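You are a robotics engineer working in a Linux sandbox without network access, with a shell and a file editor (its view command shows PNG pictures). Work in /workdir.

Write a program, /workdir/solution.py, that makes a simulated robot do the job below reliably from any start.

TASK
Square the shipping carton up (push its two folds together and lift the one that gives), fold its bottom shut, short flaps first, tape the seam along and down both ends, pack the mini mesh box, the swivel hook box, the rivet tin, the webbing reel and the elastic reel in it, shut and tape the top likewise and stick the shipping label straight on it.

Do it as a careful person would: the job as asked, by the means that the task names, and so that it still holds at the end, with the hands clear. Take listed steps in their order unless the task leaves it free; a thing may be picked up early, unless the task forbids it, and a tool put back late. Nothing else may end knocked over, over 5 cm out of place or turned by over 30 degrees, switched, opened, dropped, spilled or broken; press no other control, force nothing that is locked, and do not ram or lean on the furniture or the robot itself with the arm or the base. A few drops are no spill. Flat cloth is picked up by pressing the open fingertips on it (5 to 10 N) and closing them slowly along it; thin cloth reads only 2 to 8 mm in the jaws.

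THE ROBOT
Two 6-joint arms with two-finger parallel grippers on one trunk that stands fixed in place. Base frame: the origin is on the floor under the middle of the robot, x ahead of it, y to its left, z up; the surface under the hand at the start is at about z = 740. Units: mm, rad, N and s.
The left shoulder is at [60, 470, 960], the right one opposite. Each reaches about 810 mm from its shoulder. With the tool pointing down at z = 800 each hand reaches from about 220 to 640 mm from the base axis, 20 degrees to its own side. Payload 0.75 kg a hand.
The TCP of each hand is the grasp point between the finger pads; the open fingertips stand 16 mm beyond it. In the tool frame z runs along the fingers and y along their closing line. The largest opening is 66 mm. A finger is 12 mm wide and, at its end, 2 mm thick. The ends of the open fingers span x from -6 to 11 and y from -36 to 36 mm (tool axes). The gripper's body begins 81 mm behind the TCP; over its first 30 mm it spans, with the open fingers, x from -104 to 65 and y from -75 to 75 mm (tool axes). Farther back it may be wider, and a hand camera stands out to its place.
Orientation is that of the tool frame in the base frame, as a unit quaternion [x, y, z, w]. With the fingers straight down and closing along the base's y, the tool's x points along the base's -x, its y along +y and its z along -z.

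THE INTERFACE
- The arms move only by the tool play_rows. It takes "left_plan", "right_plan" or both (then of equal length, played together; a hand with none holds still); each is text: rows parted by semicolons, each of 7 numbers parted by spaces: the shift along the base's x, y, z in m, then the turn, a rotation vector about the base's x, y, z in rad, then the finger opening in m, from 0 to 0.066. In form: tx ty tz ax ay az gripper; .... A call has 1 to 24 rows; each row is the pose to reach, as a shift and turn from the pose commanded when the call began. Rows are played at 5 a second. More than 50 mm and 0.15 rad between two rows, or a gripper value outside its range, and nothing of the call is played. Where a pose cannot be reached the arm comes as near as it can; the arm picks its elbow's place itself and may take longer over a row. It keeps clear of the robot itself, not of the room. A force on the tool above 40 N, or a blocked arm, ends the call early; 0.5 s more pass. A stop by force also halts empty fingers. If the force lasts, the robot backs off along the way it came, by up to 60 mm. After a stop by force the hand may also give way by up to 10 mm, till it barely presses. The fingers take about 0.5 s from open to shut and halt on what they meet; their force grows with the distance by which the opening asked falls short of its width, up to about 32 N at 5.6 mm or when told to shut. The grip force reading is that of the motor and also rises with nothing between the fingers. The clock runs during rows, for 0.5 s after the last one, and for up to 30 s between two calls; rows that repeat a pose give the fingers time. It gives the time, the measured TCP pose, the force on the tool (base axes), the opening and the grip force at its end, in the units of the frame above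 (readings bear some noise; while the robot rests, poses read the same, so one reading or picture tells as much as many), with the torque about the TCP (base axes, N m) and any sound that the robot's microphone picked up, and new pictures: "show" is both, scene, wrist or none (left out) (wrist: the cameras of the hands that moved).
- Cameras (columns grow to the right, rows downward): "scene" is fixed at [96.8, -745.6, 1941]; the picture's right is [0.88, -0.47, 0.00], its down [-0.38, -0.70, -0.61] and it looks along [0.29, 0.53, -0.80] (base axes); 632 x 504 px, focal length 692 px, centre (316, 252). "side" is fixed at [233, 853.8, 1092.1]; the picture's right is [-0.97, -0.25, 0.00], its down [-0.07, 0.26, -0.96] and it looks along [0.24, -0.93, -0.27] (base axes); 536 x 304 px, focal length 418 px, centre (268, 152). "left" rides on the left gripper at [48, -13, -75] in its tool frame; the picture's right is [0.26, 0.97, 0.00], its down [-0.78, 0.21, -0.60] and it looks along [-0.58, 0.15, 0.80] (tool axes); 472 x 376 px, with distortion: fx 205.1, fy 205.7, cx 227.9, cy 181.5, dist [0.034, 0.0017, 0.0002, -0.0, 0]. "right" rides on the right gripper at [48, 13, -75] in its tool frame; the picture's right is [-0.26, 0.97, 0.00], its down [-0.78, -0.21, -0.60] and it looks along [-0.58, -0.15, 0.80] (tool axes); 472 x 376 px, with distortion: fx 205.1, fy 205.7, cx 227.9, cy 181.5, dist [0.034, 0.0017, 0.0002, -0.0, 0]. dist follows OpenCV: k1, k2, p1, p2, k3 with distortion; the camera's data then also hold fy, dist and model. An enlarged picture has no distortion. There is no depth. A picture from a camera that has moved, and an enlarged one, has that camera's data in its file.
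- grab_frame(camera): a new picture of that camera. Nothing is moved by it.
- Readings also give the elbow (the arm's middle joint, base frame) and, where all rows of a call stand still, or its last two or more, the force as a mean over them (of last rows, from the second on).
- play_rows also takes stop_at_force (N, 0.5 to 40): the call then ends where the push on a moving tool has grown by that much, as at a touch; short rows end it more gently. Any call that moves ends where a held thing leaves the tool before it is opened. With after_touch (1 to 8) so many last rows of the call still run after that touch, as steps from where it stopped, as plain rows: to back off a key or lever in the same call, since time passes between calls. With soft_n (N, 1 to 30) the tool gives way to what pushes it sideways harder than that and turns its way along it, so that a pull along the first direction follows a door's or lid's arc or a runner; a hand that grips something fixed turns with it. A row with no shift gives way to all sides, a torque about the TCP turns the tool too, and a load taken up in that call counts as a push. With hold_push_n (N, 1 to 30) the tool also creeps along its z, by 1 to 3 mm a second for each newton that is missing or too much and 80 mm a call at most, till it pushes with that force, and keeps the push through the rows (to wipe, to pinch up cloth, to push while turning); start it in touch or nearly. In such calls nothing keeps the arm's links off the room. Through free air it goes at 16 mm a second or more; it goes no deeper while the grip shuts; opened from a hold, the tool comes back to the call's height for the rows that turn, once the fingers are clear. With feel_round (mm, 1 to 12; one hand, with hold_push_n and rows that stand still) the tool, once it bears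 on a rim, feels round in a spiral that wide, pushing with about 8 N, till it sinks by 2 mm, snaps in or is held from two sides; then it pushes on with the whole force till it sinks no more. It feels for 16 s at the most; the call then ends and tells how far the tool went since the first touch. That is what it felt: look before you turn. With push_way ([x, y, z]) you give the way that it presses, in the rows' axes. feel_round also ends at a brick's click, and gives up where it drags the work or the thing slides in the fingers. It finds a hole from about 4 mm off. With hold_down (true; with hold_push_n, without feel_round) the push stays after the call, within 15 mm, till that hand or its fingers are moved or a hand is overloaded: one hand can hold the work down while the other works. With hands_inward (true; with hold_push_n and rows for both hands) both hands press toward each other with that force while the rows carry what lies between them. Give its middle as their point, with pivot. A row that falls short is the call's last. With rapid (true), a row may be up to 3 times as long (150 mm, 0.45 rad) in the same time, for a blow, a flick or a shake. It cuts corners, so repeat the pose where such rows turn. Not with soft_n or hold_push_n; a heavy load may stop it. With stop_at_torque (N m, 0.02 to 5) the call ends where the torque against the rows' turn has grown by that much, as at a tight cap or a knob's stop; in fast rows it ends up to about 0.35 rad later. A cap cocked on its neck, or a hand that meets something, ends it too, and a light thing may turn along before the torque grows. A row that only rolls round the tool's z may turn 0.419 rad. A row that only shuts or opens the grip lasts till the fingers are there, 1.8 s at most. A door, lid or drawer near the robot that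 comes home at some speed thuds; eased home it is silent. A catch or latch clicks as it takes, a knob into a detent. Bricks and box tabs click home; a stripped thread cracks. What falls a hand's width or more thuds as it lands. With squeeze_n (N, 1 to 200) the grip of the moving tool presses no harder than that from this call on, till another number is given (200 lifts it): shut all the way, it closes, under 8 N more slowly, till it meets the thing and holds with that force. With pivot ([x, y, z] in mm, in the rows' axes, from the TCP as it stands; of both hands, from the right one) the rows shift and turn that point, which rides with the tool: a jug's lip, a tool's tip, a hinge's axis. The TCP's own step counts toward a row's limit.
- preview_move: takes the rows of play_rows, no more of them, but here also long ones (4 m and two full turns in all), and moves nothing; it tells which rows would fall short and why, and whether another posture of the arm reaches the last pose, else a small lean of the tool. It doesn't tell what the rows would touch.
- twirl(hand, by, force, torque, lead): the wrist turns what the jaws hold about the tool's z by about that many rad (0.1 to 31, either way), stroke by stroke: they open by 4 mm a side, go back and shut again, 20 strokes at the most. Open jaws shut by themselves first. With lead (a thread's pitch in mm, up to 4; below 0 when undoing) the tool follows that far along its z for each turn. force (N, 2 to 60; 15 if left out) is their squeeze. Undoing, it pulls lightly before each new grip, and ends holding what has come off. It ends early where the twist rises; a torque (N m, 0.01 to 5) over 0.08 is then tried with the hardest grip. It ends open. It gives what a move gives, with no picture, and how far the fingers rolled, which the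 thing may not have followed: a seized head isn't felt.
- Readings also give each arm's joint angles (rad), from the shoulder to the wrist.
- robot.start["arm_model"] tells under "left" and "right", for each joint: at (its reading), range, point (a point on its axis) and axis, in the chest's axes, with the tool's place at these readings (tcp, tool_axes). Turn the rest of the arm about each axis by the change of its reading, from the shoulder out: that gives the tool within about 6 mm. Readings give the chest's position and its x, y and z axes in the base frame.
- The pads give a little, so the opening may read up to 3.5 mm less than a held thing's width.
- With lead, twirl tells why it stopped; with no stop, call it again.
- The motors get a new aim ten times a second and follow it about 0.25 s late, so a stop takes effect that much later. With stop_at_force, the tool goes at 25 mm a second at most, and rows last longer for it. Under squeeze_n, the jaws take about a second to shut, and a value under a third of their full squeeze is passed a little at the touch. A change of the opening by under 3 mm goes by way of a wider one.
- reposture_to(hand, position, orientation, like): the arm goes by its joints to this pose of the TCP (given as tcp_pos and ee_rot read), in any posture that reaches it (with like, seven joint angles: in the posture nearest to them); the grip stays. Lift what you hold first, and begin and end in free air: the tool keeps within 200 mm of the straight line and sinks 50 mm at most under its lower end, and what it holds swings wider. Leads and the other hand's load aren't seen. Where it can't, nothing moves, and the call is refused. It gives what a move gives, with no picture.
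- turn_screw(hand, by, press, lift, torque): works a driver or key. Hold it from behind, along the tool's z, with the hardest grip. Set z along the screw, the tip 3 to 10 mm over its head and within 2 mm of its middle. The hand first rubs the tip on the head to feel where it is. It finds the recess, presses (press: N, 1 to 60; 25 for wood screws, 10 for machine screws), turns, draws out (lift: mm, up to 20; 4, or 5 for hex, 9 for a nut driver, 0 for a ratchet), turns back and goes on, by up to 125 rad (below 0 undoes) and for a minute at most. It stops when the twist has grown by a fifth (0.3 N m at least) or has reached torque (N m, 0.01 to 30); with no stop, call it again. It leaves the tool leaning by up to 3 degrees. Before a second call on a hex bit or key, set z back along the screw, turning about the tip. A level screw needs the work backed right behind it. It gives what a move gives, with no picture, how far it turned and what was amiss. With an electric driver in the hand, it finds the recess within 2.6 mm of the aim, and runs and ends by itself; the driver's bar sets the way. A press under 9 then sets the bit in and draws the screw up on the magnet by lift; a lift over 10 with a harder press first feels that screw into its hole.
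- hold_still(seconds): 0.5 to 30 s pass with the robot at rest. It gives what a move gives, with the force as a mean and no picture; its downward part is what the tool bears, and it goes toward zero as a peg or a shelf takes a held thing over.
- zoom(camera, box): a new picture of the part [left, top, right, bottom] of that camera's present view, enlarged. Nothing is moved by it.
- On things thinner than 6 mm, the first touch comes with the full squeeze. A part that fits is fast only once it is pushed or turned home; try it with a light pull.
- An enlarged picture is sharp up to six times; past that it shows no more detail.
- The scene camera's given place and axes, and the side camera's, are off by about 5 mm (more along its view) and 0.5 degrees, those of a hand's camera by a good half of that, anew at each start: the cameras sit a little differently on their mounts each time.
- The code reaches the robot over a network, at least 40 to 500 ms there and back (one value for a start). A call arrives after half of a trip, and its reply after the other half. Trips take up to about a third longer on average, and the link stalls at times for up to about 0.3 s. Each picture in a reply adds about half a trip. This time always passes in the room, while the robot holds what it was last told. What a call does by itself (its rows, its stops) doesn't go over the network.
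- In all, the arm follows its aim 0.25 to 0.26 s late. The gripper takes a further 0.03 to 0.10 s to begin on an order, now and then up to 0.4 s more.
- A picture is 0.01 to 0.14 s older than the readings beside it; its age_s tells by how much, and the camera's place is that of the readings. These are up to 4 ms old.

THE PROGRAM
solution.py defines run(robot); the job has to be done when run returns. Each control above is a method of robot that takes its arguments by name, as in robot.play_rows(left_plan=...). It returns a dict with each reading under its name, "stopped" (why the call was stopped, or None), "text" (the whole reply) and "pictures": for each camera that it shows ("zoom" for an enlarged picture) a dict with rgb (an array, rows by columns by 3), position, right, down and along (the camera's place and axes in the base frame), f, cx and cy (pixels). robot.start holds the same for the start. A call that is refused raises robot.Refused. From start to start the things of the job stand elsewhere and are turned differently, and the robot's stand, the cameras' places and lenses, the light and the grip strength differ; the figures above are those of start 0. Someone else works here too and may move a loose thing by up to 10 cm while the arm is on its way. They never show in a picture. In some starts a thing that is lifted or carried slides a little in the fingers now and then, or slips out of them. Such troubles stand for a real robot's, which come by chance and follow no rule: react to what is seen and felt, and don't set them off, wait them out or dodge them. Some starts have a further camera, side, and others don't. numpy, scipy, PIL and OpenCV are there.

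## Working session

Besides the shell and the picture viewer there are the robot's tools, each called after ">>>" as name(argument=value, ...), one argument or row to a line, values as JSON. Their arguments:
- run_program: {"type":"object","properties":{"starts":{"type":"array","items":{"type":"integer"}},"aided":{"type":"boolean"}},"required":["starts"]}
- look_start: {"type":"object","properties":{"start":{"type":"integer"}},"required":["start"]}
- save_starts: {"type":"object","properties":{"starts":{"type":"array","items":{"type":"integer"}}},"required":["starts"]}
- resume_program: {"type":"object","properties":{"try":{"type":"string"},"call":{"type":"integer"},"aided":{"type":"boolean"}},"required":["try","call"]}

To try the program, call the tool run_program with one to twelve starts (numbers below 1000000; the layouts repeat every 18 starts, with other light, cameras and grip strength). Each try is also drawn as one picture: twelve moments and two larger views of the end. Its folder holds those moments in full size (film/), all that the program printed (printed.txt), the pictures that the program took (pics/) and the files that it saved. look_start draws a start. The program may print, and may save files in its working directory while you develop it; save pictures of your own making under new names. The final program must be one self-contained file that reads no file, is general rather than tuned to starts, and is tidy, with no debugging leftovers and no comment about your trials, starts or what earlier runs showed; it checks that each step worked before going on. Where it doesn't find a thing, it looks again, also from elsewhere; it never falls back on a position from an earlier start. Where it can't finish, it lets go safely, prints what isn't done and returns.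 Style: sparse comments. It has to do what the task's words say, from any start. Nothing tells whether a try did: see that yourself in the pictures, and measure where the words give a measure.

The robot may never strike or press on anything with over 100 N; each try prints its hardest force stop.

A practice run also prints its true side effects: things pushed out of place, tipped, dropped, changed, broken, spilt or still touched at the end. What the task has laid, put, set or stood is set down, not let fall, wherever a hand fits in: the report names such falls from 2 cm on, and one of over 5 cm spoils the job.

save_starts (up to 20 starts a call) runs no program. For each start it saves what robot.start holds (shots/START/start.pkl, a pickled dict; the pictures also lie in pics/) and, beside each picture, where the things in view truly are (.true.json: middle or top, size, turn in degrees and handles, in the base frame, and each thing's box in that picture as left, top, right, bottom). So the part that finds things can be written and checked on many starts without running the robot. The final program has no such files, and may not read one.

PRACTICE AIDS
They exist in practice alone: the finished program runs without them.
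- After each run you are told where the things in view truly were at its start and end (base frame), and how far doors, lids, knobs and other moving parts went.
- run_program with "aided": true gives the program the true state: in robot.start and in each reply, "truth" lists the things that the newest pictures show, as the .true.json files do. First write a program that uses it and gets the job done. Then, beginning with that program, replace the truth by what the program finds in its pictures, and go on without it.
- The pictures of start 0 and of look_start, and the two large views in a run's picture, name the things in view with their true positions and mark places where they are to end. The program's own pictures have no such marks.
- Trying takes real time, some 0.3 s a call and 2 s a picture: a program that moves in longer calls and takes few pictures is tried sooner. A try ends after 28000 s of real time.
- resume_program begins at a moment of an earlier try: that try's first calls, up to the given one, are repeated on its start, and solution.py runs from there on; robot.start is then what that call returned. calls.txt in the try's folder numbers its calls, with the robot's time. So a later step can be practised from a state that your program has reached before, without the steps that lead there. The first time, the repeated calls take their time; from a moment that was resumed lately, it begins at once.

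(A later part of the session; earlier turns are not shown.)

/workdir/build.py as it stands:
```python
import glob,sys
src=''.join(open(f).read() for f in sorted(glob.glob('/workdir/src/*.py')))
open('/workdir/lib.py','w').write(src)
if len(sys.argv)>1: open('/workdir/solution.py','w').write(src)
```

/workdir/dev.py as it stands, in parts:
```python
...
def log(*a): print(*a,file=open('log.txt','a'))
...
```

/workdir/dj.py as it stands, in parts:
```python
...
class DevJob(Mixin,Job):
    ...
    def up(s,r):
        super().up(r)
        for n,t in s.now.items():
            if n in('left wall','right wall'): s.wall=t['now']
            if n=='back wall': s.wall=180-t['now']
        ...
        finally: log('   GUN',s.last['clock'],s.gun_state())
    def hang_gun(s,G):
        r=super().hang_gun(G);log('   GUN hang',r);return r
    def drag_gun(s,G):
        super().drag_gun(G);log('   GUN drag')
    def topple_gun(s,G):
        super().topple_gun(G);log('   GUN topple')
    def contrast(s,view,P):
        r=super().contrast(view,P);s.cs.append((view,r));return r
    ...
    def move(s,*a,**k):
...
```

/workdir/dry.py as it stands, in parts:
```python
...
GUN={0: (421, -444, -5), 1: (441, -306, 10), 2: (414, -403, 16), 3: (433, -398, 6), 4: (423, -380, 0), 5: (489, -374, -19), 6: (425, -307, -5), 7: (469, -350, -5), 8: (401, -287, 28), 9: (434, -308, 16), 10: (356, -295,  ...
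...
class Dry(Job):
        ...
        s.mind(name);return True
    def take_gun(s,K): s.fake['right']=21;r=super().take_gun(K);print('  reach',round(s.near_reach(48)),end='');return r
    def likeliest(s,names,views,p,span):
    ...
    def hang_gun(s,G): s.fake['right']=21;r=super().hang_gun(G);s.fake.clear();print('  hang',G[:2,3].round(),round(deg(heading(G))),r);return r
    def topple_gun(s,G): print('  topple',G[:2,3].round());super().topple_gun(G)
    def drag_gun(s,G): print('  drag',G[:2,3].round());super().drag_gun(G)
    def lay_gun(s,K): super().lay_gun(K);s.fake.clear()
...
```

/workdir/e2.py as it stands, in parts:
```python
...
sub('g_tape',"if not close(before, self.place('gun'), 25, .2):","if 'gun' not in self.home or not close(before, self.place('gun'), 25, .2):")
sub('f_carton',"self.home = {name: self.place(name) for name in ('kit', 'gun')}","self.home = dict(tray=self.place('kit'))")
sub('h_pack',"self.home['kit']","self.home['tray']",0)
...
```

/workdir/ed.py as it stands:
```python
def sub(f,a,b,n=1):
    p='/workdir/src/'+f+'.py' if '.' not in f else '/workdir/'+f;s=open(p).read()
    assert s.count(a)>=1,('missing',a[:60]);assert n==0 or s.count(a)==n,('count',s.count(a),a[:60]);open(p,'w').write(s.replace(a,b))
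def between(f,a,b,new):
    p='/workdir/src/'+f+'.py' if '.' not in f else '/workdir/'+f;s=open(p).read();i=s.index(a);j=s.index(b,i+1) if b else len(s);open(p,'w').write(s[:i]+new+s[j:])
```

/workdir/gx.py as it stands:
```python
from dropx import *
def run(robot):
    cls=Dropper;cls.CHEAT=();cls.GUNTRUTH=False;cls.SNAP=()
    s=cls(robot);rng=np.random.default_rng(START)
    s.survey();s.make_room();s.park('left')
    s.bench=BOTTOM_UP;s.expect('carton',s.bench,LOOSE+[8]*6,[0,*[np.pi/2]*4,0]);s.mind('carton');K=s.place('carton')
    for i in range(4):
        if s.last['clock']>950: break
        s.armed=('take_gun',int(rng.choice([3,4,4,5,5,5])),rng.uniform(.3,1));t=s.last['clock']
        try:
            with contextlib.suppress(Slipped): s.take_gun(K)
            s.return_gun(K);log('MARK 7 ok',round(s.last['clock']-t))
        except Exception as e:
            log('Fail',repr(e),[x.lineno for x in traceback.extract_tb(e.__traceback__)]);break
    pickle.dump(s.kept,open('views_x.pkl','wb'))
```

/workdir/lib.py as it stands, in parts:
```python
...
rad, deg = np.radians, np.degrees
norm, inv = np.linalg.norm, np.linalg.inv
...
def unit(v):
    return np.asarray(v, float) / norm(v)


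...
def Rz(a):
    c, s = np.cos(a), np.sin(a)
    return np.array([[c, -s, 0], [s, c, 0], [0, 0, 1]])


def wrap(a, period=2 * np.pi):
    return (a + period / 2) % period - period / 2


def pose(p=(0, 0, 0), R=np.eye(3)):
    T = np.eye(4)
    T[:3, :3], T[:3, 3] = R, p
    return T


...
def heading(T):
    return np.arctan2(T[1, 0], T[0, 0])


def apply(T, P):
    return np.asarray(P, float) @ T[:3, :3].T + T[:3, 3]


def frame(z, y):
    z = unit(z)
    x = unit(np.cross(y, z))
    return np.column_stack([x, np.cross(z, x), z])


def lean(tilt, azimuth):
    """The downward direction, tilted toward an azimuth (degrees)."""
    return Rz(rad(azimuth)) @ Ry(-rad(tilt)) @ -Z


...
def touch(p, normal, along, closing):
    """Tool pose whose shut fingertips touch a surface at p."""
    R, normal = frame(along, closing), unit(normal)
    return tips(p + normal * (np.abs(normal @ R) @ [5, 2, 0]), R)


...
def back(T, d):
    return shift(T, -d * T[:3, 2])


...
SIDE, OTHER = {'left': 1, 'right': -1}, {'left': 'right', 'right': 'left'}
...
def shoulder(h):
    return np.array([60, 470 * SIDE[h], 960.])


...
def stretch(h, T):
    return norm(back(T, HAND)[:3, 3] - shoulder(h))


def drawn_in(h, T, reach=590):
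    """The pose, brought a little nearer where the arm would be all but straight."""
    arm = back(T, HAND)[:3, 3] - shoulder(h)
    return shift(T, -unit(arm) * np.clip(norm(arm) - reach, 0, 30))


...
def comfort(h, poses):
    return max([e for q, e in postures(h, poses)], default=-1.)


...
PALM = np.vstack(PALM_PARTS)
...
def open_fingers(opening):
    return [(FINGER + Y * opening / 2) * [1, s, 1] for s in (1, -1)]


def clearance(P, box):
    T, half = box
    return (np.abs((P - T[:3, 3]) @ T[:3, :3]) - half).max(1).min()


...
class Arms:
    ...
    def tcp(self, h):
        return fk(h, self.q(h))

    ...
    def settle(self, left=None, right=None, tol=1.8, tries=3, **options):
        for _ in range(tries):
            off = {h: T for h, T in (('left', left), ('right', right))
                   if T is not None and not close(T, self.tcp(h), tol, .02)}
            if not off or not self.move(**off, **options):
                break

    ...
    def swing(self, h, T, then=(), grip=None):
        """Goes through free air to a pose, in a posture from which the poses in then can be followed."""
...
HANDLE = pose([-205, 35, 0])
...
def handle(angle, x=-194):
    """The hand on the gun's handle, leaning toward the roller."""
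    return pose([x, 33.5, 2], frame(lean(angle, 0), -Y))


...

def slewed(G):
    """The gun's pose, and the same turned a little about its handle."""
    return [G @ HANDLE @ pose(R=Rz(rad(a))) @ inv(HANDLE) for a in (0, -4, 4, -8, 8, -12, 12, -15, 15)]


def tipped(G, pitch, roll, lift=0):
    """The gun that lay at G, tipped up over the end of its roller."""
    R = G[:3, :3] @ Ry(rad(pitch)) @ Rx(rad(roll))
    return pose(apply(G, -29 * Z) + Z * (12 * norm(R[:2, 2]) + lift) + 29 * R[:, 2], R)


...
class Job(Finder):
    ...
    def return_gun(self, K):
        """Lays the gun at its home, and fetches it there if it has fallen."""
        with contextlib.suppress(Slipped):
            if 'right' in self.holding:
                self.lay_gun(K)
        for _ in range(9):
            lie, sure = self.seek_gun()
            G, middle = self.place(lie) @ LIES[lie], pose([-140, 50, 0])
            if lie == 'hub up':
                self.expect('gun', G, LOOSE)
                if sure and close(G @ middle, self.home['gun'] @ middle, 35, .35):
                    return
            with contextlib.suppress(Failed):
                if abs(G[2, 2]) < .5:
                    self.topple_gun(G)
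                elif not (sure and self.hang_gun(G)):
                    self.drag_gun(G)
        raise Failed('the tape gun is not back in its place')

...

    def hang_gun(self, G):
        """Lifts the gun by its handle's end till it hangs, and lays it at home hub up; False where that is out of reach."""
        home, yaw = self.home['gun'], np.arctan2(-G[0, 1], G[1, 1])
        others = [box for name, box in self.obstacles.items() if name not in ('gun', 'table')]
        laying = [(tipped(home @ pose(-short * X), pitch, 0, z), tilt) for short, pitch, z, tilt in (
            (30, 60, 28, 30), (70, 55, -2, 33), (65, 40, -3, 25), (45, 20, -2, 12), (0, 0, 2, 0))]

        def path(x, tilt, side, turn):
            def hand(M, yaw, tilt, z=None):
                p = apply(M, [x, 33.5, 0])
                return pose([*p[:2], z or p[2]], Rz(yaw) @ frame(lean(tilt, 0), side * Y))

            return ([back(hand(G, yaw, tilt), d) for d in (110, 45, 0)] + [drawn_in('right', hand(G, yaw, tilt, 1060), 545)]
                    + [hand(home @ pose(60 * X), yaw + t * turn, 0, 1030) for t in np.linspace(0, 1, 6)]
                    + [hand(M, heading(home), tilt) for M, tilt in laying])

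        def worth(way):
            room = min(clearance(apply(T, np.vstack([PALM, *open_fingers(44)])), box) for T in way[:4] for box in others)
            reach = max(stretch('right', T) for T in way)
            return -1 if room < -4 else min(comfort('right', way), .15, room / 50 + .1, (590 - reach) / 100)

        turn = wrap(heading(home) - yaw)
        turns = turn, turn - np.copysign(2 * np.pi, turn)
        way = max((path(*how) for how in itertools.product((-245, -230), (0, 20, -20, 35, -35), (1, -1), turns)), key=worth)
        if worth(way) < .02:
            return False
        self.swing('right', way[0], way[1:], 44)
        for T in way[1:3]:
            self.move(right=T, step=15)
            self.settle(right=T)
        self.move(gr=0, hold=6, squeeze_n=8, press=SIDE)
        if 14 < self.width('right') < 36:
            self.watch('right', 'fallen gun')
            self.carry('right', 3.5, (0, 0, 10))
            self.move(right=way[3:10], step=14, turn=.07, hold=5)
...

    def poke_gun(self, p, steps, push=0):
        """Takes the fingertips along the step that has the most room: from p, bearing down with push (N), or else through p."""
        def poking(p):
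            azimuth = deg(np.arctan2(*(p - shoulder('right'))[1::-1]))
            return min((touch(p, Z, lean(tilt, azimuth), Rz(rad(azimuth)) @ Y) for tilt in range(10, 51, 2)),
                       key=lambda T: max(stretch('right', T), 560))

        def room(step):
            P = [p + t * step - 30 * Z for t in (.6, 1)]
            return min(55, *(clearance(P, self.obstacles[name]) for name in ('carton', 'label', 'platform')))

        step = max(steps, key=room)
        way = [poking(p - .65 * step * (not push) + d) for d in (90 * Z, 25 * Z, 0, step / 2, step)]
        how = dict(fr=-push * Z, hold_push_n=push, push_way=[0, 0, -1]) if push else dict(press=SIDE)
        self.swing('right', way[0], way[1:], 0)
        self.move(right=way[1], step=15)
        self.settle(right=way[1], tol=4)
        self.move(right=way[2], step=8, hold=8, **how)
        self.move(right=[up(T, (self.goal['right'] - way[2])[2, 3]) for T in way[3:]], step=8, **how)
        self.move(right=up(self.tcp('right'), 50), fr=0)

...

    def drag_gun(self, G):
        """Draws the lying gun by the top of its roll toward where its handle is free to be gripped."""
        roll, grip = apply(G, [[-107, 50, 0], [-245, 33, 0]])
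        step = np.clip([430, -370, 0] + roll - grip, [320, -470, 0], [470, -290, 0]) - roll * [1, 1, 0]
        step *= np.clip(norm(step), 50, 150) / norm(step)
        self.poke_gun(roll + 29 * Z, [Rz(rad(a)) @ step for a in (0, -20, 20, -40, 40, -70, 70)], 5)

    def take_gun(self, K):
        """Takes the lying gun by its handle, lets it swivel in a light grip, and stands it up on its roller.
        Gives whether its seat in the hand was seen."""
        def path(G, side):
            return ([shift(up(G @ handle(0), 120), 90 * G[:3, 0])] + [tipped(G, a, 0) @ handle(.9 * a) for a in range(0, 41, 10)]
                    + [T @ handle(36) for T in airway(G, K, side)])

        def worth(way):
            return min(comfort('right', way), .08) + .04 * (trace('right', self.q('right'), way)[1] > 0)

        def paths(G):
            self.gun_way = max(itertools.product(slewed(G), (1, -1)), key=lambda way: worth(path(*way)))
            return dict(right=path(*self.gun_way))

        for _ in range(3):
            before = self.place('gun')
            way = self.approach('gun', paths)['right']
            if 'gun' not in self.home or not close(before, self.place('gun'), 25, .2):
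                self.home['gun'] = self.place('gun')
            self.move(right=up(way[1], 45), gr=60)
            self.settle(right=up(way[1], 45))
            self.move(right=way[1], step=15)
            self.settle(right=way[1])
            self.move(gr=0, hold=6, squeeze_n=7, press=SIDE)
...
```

```bash
cd /workdir && cat > e1.py <<'E'
from ed import *
sub('g_tape','''                if abs(G[2, 2]) < .5:
                    self.topple_gun(G)
                elif not (sure and self.hang_gun(G)):
                    self.drag_gun(G)''','''                if not (sure and abs(G[2, 2]) > .5 and self.hang_gun(G)):
                    self.drag_gun(G)''')
between('g_tape','    def hang_gun','        self.swing(\'right\', way[0], way[1:], 44)','''    def hang_gun(self, G):
        """Lifts the gun by its handle's end till it hangs, and lays it at home hub up; False where that is out of reach."""
        yaw = np.arctan2(-G[0, 1], G[1, 1])
        others = [box for name, box in self.obstacles.items() if name not in ('gun', 'table')]

        def path(home, x, tilt, side, longer):
            def hand(M, yaw, tilt, z=None):
                p = apply(M, [x, 33.5, 0])
                return pose([*p[:2], z or p[2]], Rz(yaw) @ frame(lean(tilt, 0), side * Y))

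            turn = wrap(heading(home) - yaw)
            turn -= longer * np.copysign(2 * np.pi, turn)
            laying = ((30, 60, 28, 30), (70, 55, -2, 33), (65, 40, -3, 25), (45, 20, -2, 12), (0, 0, 2, 0))
            return ([back(hand(G, yaw, tilt), d) for d in (110, 45, 0)] + [drawn_in('right', hand(G, yaw, tilt, 1060), 545)]
                    + [hand(home @ pose(60 * X), yaw + t * turn, 0, 1030) for t in np.linspace(0, 1, 6)]
                    + [hand(tipped(home @ pose(-d * X), pitch, 0, z), heading(home), a) for d, pitch, z, a in laying])

        def fits(way):
            return (max(stretch('right', T) for T in way) < 580 and comfort('right', way) > .04
                    and all(clearance(apply(T, HAND_OPEN), box) > -4 for T in way[:4] for box in others))

        choices = itertools.product(slewed(self.home['gun'], (0, -15, 15)), (-245, -230), (0, 20, -20, 35, -35), (1, -1), (0, 1))
        way = next(filter(fits, itertools.starmap(path, choices)), None)
        if way is None:
            return False
''')
between('g_tape','    def poke_gun','    def take_gun','''    def drag_gun(self, G):
        """Draws the gun by the top of its roll toward where its handle is free; a gun that stands on edge tips over."""
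        def touching(p):
            azimuth = deg(np.arctan2(*(p - shoulder('right'))[1::-1]))
            return min((touch(p, Z, lean(tilt, azimuth), Rz(rad(azimuth)) @ Y) for tilt in range(10, 51, 2)),
                       key=lambda T: max(stretch('right', T), 560))

        def room(step):
            P = [roll + t * step for t in (.6, 1)]
            return min(55, *(clearance(P, self.obstacles[name]) for name in ('carton', 'label', 'platform')))

        roll, grip = apply(G, [[-107, 55, 0], [-245, 33, 0]])
        step = np.clip([430, -370, 0] + roll - grip, [320, -470, 0], [470, -290, 0]) - roll * [1, 1, 0]
        if abs(G[2, 2]) < .5:
            step = max((side * np.sign(step @ G[:3, 2]) * 75 * G[:3, 2] for side in (1, -1)), key=room)
            top = roll + 57 * Z + step / 7
        else:
            step = max((Rz(rad(a)) @ unit(step) * np.clip(norm(step), 50, 150) for a in (0, -20, 20, -40, 40, -70, 70)), key=room)
            top = roll + 29 * Z
        way = [touching(top + d) for d in (90 * Z, 25 * Z, 5 * Z, step / 2, step)]
        down = dict(fr=-5 * Z, hold_push_n=5, push_way=[0, 0, -1])
        self.swing('right', way[0], way[1:], 0)
        self.move(right=way[1], step=15)
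        self.settle(right=way[1], tol=4)
        self.move(right=way[2], step=8, press=SIDE)
        self.move(hold=8, **down)
        self.move(right=[up(T, (self.goal['right'] - way[2])[2, 3] + 5) for T in way[3:]], step=8, **down)
        self.move(right=up(self.tcp('right'), 50), fr=0)

''')
sub('g_tape',"apply(T, HAND_OPEN)","apply(T, hull)")
sub('g_tape',"        yaw = np.arctan2(-G[0, 1], G[1, 1])\n","        yaw, hull = np.arctan2(-G[0, 1], G[1, 1]), np.vstack([PALM, *open_fingers(44)])\n")
sub('f_carton','''def slewed(G):
    """The gun's pose, and the same turned a little about its handle."""
    return [G @ HANDLE @ pose(R=Rz(rad(a))) @ inv(HANDLE) for a in (0, -4, 4, -8, 8, -12, 12, -15, 15)]''','''def slewed(G, angles=(0, -4, 4, -8, 8, -12, 12, -15, 15)):
    """The gun's pose, and the same turned a little about its handle."""
    return [G @ HANDLE @ pose(R=Rz(rad(a))) @ inv(HANDLE) for a in angles]''')
sub('dj.py','''    def topple_gun(s,G):
        super().topple_gun(G);log('   GUN topple')
''','')
sub('dry.py',"    def topple_gun(s,G): print('  topple',G[:2,3].round());super().topple_gun(G)\n","")
E
python3 e1.py && python3 build.py && for s in 0 3 8; do timeout 280 python3 dg.py $s "[('hub up',334,-389,-167),('hub up',335,-425,-178),('hub up',353,-392,-174),('hub up',472,-333,-175),('roll down',654,-172,168),('roll down',513,-508,72),('nose down',450,-480,-64),('hub up',400,-400,-100)]" 2>&1 | grep -v rplat | tr '\n' ' '; echo; done
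```

```text
  reach 535home [ 558. -507.] label [ 636. -415.] ('hub up', 334, -389, -167)   hang [ 217. -356.] -167 True ('hub up', 335, -425, -178)   hang [ 226. -370.] -178 True ('hub up', 353, -392, -174)   hang [ 241. -345.] -174 True ('hub up', 472, -333, -175)   hang [ 361. -284.] -175 True ('roll down', 654, -172, 168)   drag [ 577. -156.] ('roll down', 513, -508, 72)   drag [ 537. -433.] ('nose down', 450, -480, -64)   drag [ 500. -583.] ('hub up', 400, -400, -100)   hang [ 324. -495.] -100 True 
  ! make_room:1209 drag_carton:1257 {'lease': 5} [0.74, 0.51, 2.05, 1.05, 0.17, -1.78]   reach 535home [ 579. -433.] label [ 697. -387.] ('hub up', 334, -389, -167)   hang [ 217. -356.] -167 True ('hub up', 335, -425, -178)   hang [ 226. -370.] -178 True ('hub up', 353, -392, -174)   hang [ 241. -345.] -174 True ('hub up', 472, -333, -175)   hang [ 361. -284.] -175 True ('roll down', 654, -172, 168)   drag [ 577. -156.] ('roll down', 513, -508, 72)   drag [ 537. -433.] ('nose down', 450, -480, -64)   drag [ 500. -583.] ('hub up', 400, -400, -100)   hang [ 324. -495.] -100 True 
  reach 535  ! return_gun:1677 lay_gun:1924 {'rease': 4} [0.34, 0.53, 1.59, 0.0, 0.99, -3.02]   ! return_gun:1677 lay_gun:1925 {'rease': 5} [0.34, 0.53, 1.57, -0.0, 1.05, -3.03]   ! return_gun:1677 lay_gun:1927 {'rease': 5} [0.34, 0.56, 1.58, -0.0, 1.01, -3.03]   ! return_gun:1677 lay_gun:1928 {'rease': 5} [0.34, 0.56, 1.58, -0.0, 1.01, -3.03]   ! return_gun:1677 lay_gun:1929 {'rease': 5} [0.35, 0.59, 1.77, -0.0, 0.79, -3.02] home [ 550. -265.] label [ 644. -300.] ('hub up', 334, -389, -167)   hang [ 217. -356.] -167 True ('hub up', 335, -425, -178)   hang [ 226. -370.] -178 True ('hub up', 353, -392, -174)   hang [ 241. -345.] -174 True ('hub up', 472, -333, -175)   hang [ 361. -284.] -175 False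   drag [ 361. -284.] ('roll down', 654, -172, 168)   drag [ 577. -156.] ('roll down', 513, -508, 72)   drag [ 537. -433.] ('nose down', 450, -480, -64)   drag [ 500. -583.] ('hub up', 400, -400, -100)   hang [ 324. -495.] -100 True 
```

```bash
cd /workdir; awk 'length>120{c[FILENAME]++} END{for(f in c)print f,c[f]}' src/*.py; python3 -c "import black" ; python3 -c "import pyflakes"; python3 -c "import pycodestyle"; cat src/d_sight.py
```

```text
src/c_shapes.py 7
src/a_geom.py 2
src/g_tape.py 14
src/f_carton.py 21
src/e_find.py 3
src/d_sight.py 4
src/b_motion.py 5
src/h_pack.py 5


# ---------------------------------------------------------------- sight

def sample(image, uv):
    points = uv.reshape(-1, 2).astype(np.float32)
    padded = np.pad(points, ((0, 512 - len(points) % 512), (0, 0))).reshape(-1, 512, 2)
    return cv2.remap(image, padded, None, cv2.INTER_LINEAR).reshape(-1, *image.shape[2:])[:len(points)].reshape(
        *uv.shape[:-1], *image.shape[2:])


def blur(image, sigma):
    return cv2.GaussianBlur(image, (0, 0), sigma)


def nudge(v):
    return pose(v[:3], rot(v[3:6]))


class View:
    """A picture with its edges and colours, and the part of it that the arms leave free."""

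    def __init__(self, camera, picture, q=None):
        self.camera, self.q, self.pose, self.rgb = camera, q, camera_pose(picture), picture['rgb']
        self.f = np.array([picture['f'], picture.get('fy', picture['f'])])
        self.centre = np.array([picture['cx'], picture['cy']]) - .5
        self.bend = picture.get('dist', [0, 0])[:2]
        self.free = np.ones(self.rgb.shape[:2], np.uint8)
        mixed = blur(self.rgb.astype(np.float32), .7) @ np.float32([[.3, 1, 0], [.5, -1, 1], [.2, 0, -1]])
        light = np.percentile(mixed[..., 0], 75)
        self.tones = np.dstack([np.log((mixed[..., 0] + 4) / light), mixed[..., 1:] / (mixed[..., :1] + 10)])
        scale = np.float32([1, 2, 2]) / (blur(mixed[..., 0], 12)[..., None] + .5 * light)
        self.gx, self.gy = [cv2.Sobel(mixed, -1, *d, scale=1 / 8) * scale for d in ((1, 0), (0, 1))]
        self.maps = {}

    def project(self, C, P):
        d = (P - C[:3, 3]) @ C[:3, :3]
        x = d[..., :2] / np.maximum(d[..., 2:], 1)
        r = np.minimum((x * x).sum(-1, keepdims=True), 4)
        return np.clip(x * (1 + r * (self.bend[0] + r * self.bend[1])) * self.f + self.centre, -5e3, 5e3)

    def cover(self, C, P, pad):
        P = P[(P - C[:3, 3]) @ C[:3, 2] > 5]
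        if len(P):
            hull = cv2.convexHull(self.project(C, P).astype(np.int32))
            width = 2 * pad * self.f[0] / max(np.median((P - C[:3, 3]) @ C[:3, 2]), 30)
            cv2.fillConvexPoly(self.free, hull, 0)
            cv2.polylines(self.free, [hull], True, 0, int(min(width, 200)) + 3)

    def look_up(self, maps, uv, layer=0):
        high = np.array(self.free.shape[::-1]) - 1
        u, v = np.moveaxis(np.clip(uv + .5, 0, high).astype(np.int32), -1, 0)
        return maps[layer, v, u]

    def masked(self, image):
        return np.pad((image * self.free)[1:-1, 1:-1], 1)

    def edge_maps(self, reach):
        """For eight directions, how much each pixel speaks for an edge within this many pixels."""
        if not self.maps.get(0):
            across = [norm(self.gx * np.float32(np.cos(a)) + self.gy * np.float32(np.sin(a)), axis=2)
                      for a in np.arange(8) * np.pi / 8]
            pure = [np.maximum(across[i] - .8 * across[i - 4], 0) for i in range(8)]
            self.maps[0] = [s * s / (s * s + .03 ** 2) * self.free for s in pure]
        if reach not in self.maps:
            disc = cv2.getStructuringElement(cv2.MORPH_ELLIPSE, (2 * reach - 1,) * 2)
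            near = [blur(cv2.dilate(s, disc), .4 + .4 * reach) for s in self.maps[0]]
            self.maps[reach] = np.array([self.masked(s - .2 - .5 * blur(s, 12)) for s in near])
        return self.maps[reach]

    def colour_map(self, colour):
        if colour not in self.maps:
            low, high = np.float32(COLOURS[colour]).T
            miss = np.maximum(np.maximum(low - self.tones, self.tones - high), 0) / np.float32([.15, .05, .05])
            self.maps[colour] = self.masked(blur(np.exp(-.5 * (miss * miss).sum(2)), 1) - .5)[None]
        return self.maps[colour]

    def visible(self, C, shape):
        """Which of the shape's edges none of its own panels hides."""
        rays = shape.edges.mean(1) - C[:3, 3]
        clear = (rays @ C[:3, 2] > 30) & (shape.slack < FAINT)
        for corner, a, b in shape.panels:
            u, v, w = (rays @ inv(np.array([a, b, np.cross(a, b)]))).T
            u0, v0, w0 = (C[:3, 3] - corner) @ inv(np.array([a, b, np.cross(a, b)]))
            t = -w0 / np.where(w == 0, 1e-12, w)
            inside = np.maximum(np.abs(u0 + t * u - .5), np.abs(v0 + t * v - .5)) < .5
            clear &= ~(inside & (t > 0) & ((1 - t) * norm(rays, axis=1) > 8))
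        return clear

    def measure(self, C, edges, reach):
        """For each edge, the nearest line in the picture within reach (pixels): its normal, a point and its strength."""
        ends = self.project(C, edges)
        along = ends[:, 1] - ends[:, 0]
        length = norm(along, axis=1) + 1e-6
        normal = along[:, ::-1] * [-1, 1] / length[:, None]
        offsets = np.arange(-reach - 2, reach + 2.01, .5)
        uv = (ends[:, 0, None, None] + np.linspace(.1, .9, 7)[:, None, None] * along[:, None, None]
              + offsets[:, None] * normal[:, None, None])
        n = normal[:, None, None, None].astype(np.float32)
        profile = norm((sample(self.gx, uv) * n[..., 0] + sample(self.gy, uv) * n[..., 1]).mean(1), axis=2)
        peak = np.pad((profile[:, 1:-1] >= profile[:, 2:]) & (profile[:, 1:-1] >= profile[:, :-2]), ((0, 0), (1, 1)))
        worth = peak * profile / (profile + .08) * np.exp(-.5 * (offsets / reach) ** 2)
        best = worth.argmax(1)
        strength = (profile * peak)[np.arange(len(best)), best]
        mass = np.maximum(profile - .65 * strength[:, None], 0) * (np.abs(offsets - offsets[best, None]) < 1.6) + 1e-9
        points = ends.mean(1) + (mass @ offsets / mass.sum(1))[:, None] * normal
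        free = self.look_up(self.masked(1)[None], ends).all(1) & (length > 1.5)
        return normal, points, strength, free


class Belief:
    """A Gaussian over named blocks of numbers."""

    def __init__(self):
        self.x, self.P, self.at = np.zeros(0), np.zeros((0, 0)), {}

    def __getitem__(self, name):
        return self.x[self.at[name]]

    def put(self, name, mean, spread):
        if len(self.at.get(name, ())) != len(spread):
            self.at[name] = len(self.x) + np.arange(len(spread))
            self.x, self.P = np.pad(self.x, (0, len(spread))), np.pad(self.P, (0, len(spread)))
        i = self.at[name]
        self.x[i], self.P[i], self.P[:, i] = mean, 0, 0
        self.P[i, i] = np.square(spread) + 1e-8


class Eyes(Arms):
    """Finds things by their edges, and with them the errors of the joints' readings and of the cameras' mounts."""

    def __init__(self, robot):
        self.belief, self.base = Belief(), {}
        self.fixed = [c for c in ('scene', 'side') if c in robot.start['pictures']]
        for h in SIDE:
            self.belief.put(h + ' joints', 0, rad([.7, .7, .8, 1.8, 1.8, 1.8, 0, .12, .15, .5, .5, 0]))
            self.belief.put(h, 0, [2, 2, 3.5, *rad([.2] * 3)])
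        for camera in self.fixed:
            self.belief.put(camera, 0, [4, 4, 7, *rad([.4] * 3)])
        super().__init__(robot)

    def error(self, h, q):
        offset, softness = self.belief[h + ' joints'].reshape(2, 6)
        return offset + softness * gravity(h, q)

    def expect(self, name, T, spread, extra=()):
        """Begins a thing anew, about this pose; spread: its shifts, its turns and its further numbers."""
        self.base[name] = T
        self.belief.put(name, np.r_[np.zeros(6), extra], np.r_[spread[:3], rad(spread[3:])])

    def place(self, name, v=None):
        return self.base[name] @ nudge(self.belief[name] if v is None else v)

    def shape(self, name, v=None):
        v = self.belief[name] if v is None else v
        return SHAPES[name](*v[6:]).moved(self.place(name, v))

    def eye(self, view, jitter=np.zeros(6)):
        C = view.pose @ nudge(self.belief[view.camera] + jitter)
        if view.q is None:
            return C
        return fk(view.camera, view.q + self.error(view.camera, view.q)) @ inv(fk(view.camera, view.q)) @ C

    def view(self, camera, picture=None):
        if picture is None:
            picture = self.robot.grab_frame(camera=camera)['pictures'][camera]
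        view = View(camera, picture, self.reading(camera) if camera in SIDE else None)
        C = self.eye(view)
        for h in SIDE:
            elbow, wrist, T = links(h, self.q(h))
            for finger in open_fingers(self.width(h)):
                view.cover(C, apply(T, finger), 3 if h == camera else 8)
            if h != camera:
                for part in PALM_PARTS:
                    view.cover(C, apply(T, part), 10)
                for a, b in itertools.pairwise([shoulder(h) - 100 * Z, shoulder(h), elbow, wrist]):
                    view.cover(C, np.linspace(a, b, 9), 50)
        return view

    def rate(self, name, views, v, moves, step):
        """How well the thing fits the views after each of these moves on the table (x, y, turn)."""
        shape, middle = self.shape(name, v), self.place(name, v)[:3, 3]
        turns = Rotation.from_rotvec(moves[:, 2:] * Z).as_matrix().astype(np.float32)
        total = np.zeros(len(moves))
        for view in views:
            C = self.eye(view)
            edges, count = shape.edges[view.visible(C, shape)][::1 + (step > 8)], len(shape.edges) / (1 + (step > 8))
            reach = int(np.clip(.6 * step * view.f[0] / norm(middle - C[:3, 3]) + .5, 1, 8))
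            for i in np.array_split(np.arange(len(moves)), len(moves) // 4000 + 1):
                def seen(P):
                    return view.project(C, (P - middle) @ turns[i].transpose(0, 2, 1) + middle + moves[i, None] * [1, 1, 0])
                a, b = seen(edges[:, 0]), seen(edges[:, 1])
                layer = np.round(np.arctan2(b[..., 0] - a[..., 0], a[..., 1] - b[..., 1]) * 8 / np.pi).astype(int) % 8
                total[i] += view.look_up(view.edge_maps(reach), (a + b) / 2, layer).sum(1) / count
                for colour, P in shape.spots.items():
                    total[i] += view.look_up(view.colour_map(colour), seen(P)).mean(1) / len(shape.spots)
        return total

    def search(self, name, views, span, turn, bias=lambda places: 0):
        """The thing's numbers where it fits best, within span (mm) and turn (degrees) of where it is expected."""
        v, place = self.belief[name], self.place(name)
        radius = norm(self.shape(name).edges[..., :2] - place[:2, 3], axis=2).mean()
        step = np.clip((span * span * max(rad(turn) * radius, 20)) ** (1 / 3) / 14, 3, 14)
        ranges = np.array([span, span, rad(turn)])
        cell = np.array([1, 1, 1 / radius]) * (ranges > 0)
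        moves = np.array(list(itertools.product(*[np.linspace(-r, r, 1 + 2 * int(r / (step * c + 1e-9) + .7))
                                                  for r, c in zip(ranges, cell)])))
        while True:
            worth = self.rate(name, views, v, moves, step) + bias(place[:2, 3] + moves[:, :2])
            moves = moves[np.argsort(-worth)[:int(12 * step)]]
            if step < 2.5:
                break
            step /= 2
            moves = np.unique((moves[:, None] + lattice([-1] * 3, [1] * 3, 2) * cell * step).reshape(-1, 3).round(4), axis=0)
        T = inv(self.base[name]) @ pose(place[:3, 3] + moves[0] * [1, 1, 0], Rz(moves[0, 2]) @ place[:3, :3])
        return np.r_[T[:3, 3], rotvec(T), v[6:]]

    def scan(self, name, views, v, index, values):
        """The thing's numbers with the value for one of them that fits best."""
        trials = [np.where(np.arange(len(v)) == index, value, v) for value in values]
        return max(trials, key=lambda w: self.rate(name, views, w, np.zeros((1, 3)), 4)[0]
                   - .02 * len(views) * min(abs(w - v)[index], .6) * (index > 6))

    def slopes(self, blocks, function):
        """The indices of these blocks' numbers and the function's slope along each."""
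        index, x, now = np.concatenate([self.belief.at[b] for b in blocks]), self.belief.x, function()
        index, slopes = index[self.belief.P[index, index] > 2e-8], []
        for i in index:
            x[i] += 1e-5
            slopes.append((function() - now) / 1e-5)
            x[i] -= 1e-5
        return index, np.array(slopes).reshape(-1, *now.shape)

    def fit(self, names, views, starts={}, reaches=(5, 3.5, 2.5, 1.5, 1.5)):
        """Corrects the belief by the things' edges; gives for each thing the share of them that was found."""
        belief = self.belief
        prior, firm = belief.x.copy(), inv(belief.P)
        for reach in reaches:
            shapes = {name: self.shape(name) for name in names}
            bends = {name: self.slopes([name], lambda: self.shape(name).edges.mean(1)) for name in names}
            rows = []
            for k, view in enumerate(views):
                C = self.eye(view, belief[k])
                index, sways = self.slopes([k, view.camera] + [view.camera + ' joints'] * (view.q is not None),
                                           lambda: self.eye(view, belief[k]) @ inv(C))
                for name, shape in shapes.items():
                    guess = self.shape(name, starts[view, name]) if (view, name) in starts else shape
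                    normal, points, strength, use = view.measure(C, guess.edges, reach)
                    use &= view.visible(C, guess)
                    P = shape.edges.mean(1)
                    at = view.project(C, P)
                    slope = np.stack([((view.project(C, P + e) - at) * normal).sum(1) for e in np.eye(3)], 1)
                    J = np.zeros((len(P), len(prior)))
                    J[:, index] = -np.einsum('kij,nj,ni->nk', sways[:, :3], np.c_[P, np.ones(len(P))], slope)
                    J[:, bends[name][0]] = np.einsum('kni,ni->nk', bends[name][1], slope)
                    noise = np.hypot(.5, shape.slack * norm(slope, axis=1))
                    table = np.c_[((points - at) * normal).sum(1), noise, strength, np.full(len(P), names.index(name)), J]
                    rows.append(table[use])
            rows, starts = np.vstack(rows), {}
            (miss, noise, strength, owner), J = rows[:, :4].T, rows[:, 4:]
            trust = weight = strength ** 2 / (strength ** 2 + .025 ** 2) / (2 * noise) ** 2
            for _ in range(5):
                H = firm + J.T @ (J * weight[:, None])
                change = np.linalg.solve(H, J.T @ (weight * miss) + firm @ (prior - belief.x))
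                left = np.abs(miss - J @ change)
                weight = trust / (1 + (left / np.maximum(noise, reach / 3)) ** 2)
            belief.x += change
        belief.P = inv(H)
        good = (left < 1.5 * noise) & (strength > .015)
        return {name: good[owner == i].sum() / ((owner == i).sum() + 2) for i, name in enumerate(names)}

    def attempt(self, names, views, least=.5, **options):
        """A fit that counts only where enough of the edges were found."""
        self.loosen(views)
        before = self.belief.x.copy(), self.belief.P.copy()
        shares = self.fit(names, views, **options)
        change = self.belief.x - before[0]
        if np.median(list(shares.values())) >= least and change @ np.linalg.solve(before[1], change) < 70:
            return shares
        self.belief.x, self.belief.P = before

    def loosen(self, views):
        for k, view in enumerate(views):
            self.belief.put(k, 0, np.array([.7, .7, .7, *rad([.15] * 3)]) * (view.q is not None))

    def sight_fingers(self, h, picture):
        """Takes the camera's seat on the hand from where the open fingers show."""
        view = View(h, picture)
        view.pose = self.mount[h]
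        self.expect('fingers', np.eye(4), [0] * 6)
        return self.attempt(['fingers'], [view], .78, starts={(view, 'fingers'): self.search('fingers', [view], 9, 0)},
                            reaches=(8, 6, 4, 3, 2, 1.5, 1.5))

    def locate(self, name, views, span, turn, least=.5):
        """Searches the thing in each view by itself and fits it."""
        return self.attempt([name], views, least, starts={(v, name): self.search(name, [v], span, turn) for v in views})Traceback (most recent call last):
  File "<string>", line 1, in <module>
    import black
ModuleNotFoundError: No module named 'black'
Traceback (most recent call last):
  File "<string>", line 1, in <module>
    import pyflakes
ModuleNotFoundError: No module named 'pyflakes'
Traceback (most recent call last):
  File "<string>", line 1, in <module>
    import pycodestyle
ModuleNotFoundError: No module named 'pycodestyle'
```

```bash
cd /workdir && wc -l src/*.py && cat solution.py | head -20 && cat build.py && ls
```

```text
   226 src/a_geom.py
   295 src/b_motion.py
   159 src/c_shapes.py
   296 src/d_sight.py
    93 src/e_find.py
   551 src/f_carton.py
   313 src/g_tape.py
   231 src/h_pack.py
    15 src/z_run.py
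  2179 total
import sys;sys.path.insert(0,'/workdir')
from gx import *
import glob,sys
src=''.join(open(f).read() for f in sorted(glob.glob('/workdir/src/*.py')))
open('/workdir/lib.py','w').write(src)
if len(sys.argv)>1: open('/workdir/solution.py','w').write(src)
__pycache__
build.py
cal.py
cal2.py
cm.sh
dev.py
devsol.py
dg.py
dj.py
dropx.py
dry.py
dv.py
e1.py
e2.py
ed.py
fl.py
gl.sh
gx.py
hand.py
last.sh
lay.py
lb.py
lg.sh
lib.py
lk.py
m.png
m1.py
mock.py
mont.py
old
pf.py
pics
pk.py
pl.py
plan.py
pp.py
pr.sh
pr2.sh
resume.pkl
rs.sh
runs
rv.py
sh.py
shots
solution.py
sq.py
src
src_092
src_093
src_096
src_099
src_100
start0
state
sv.py
t.py
t1.py
t2.py
t3.py
t4.py
t5.py
t6.py
t7.py
t8.py
t9.py
tp.py
v
vt.py
wp.py
```

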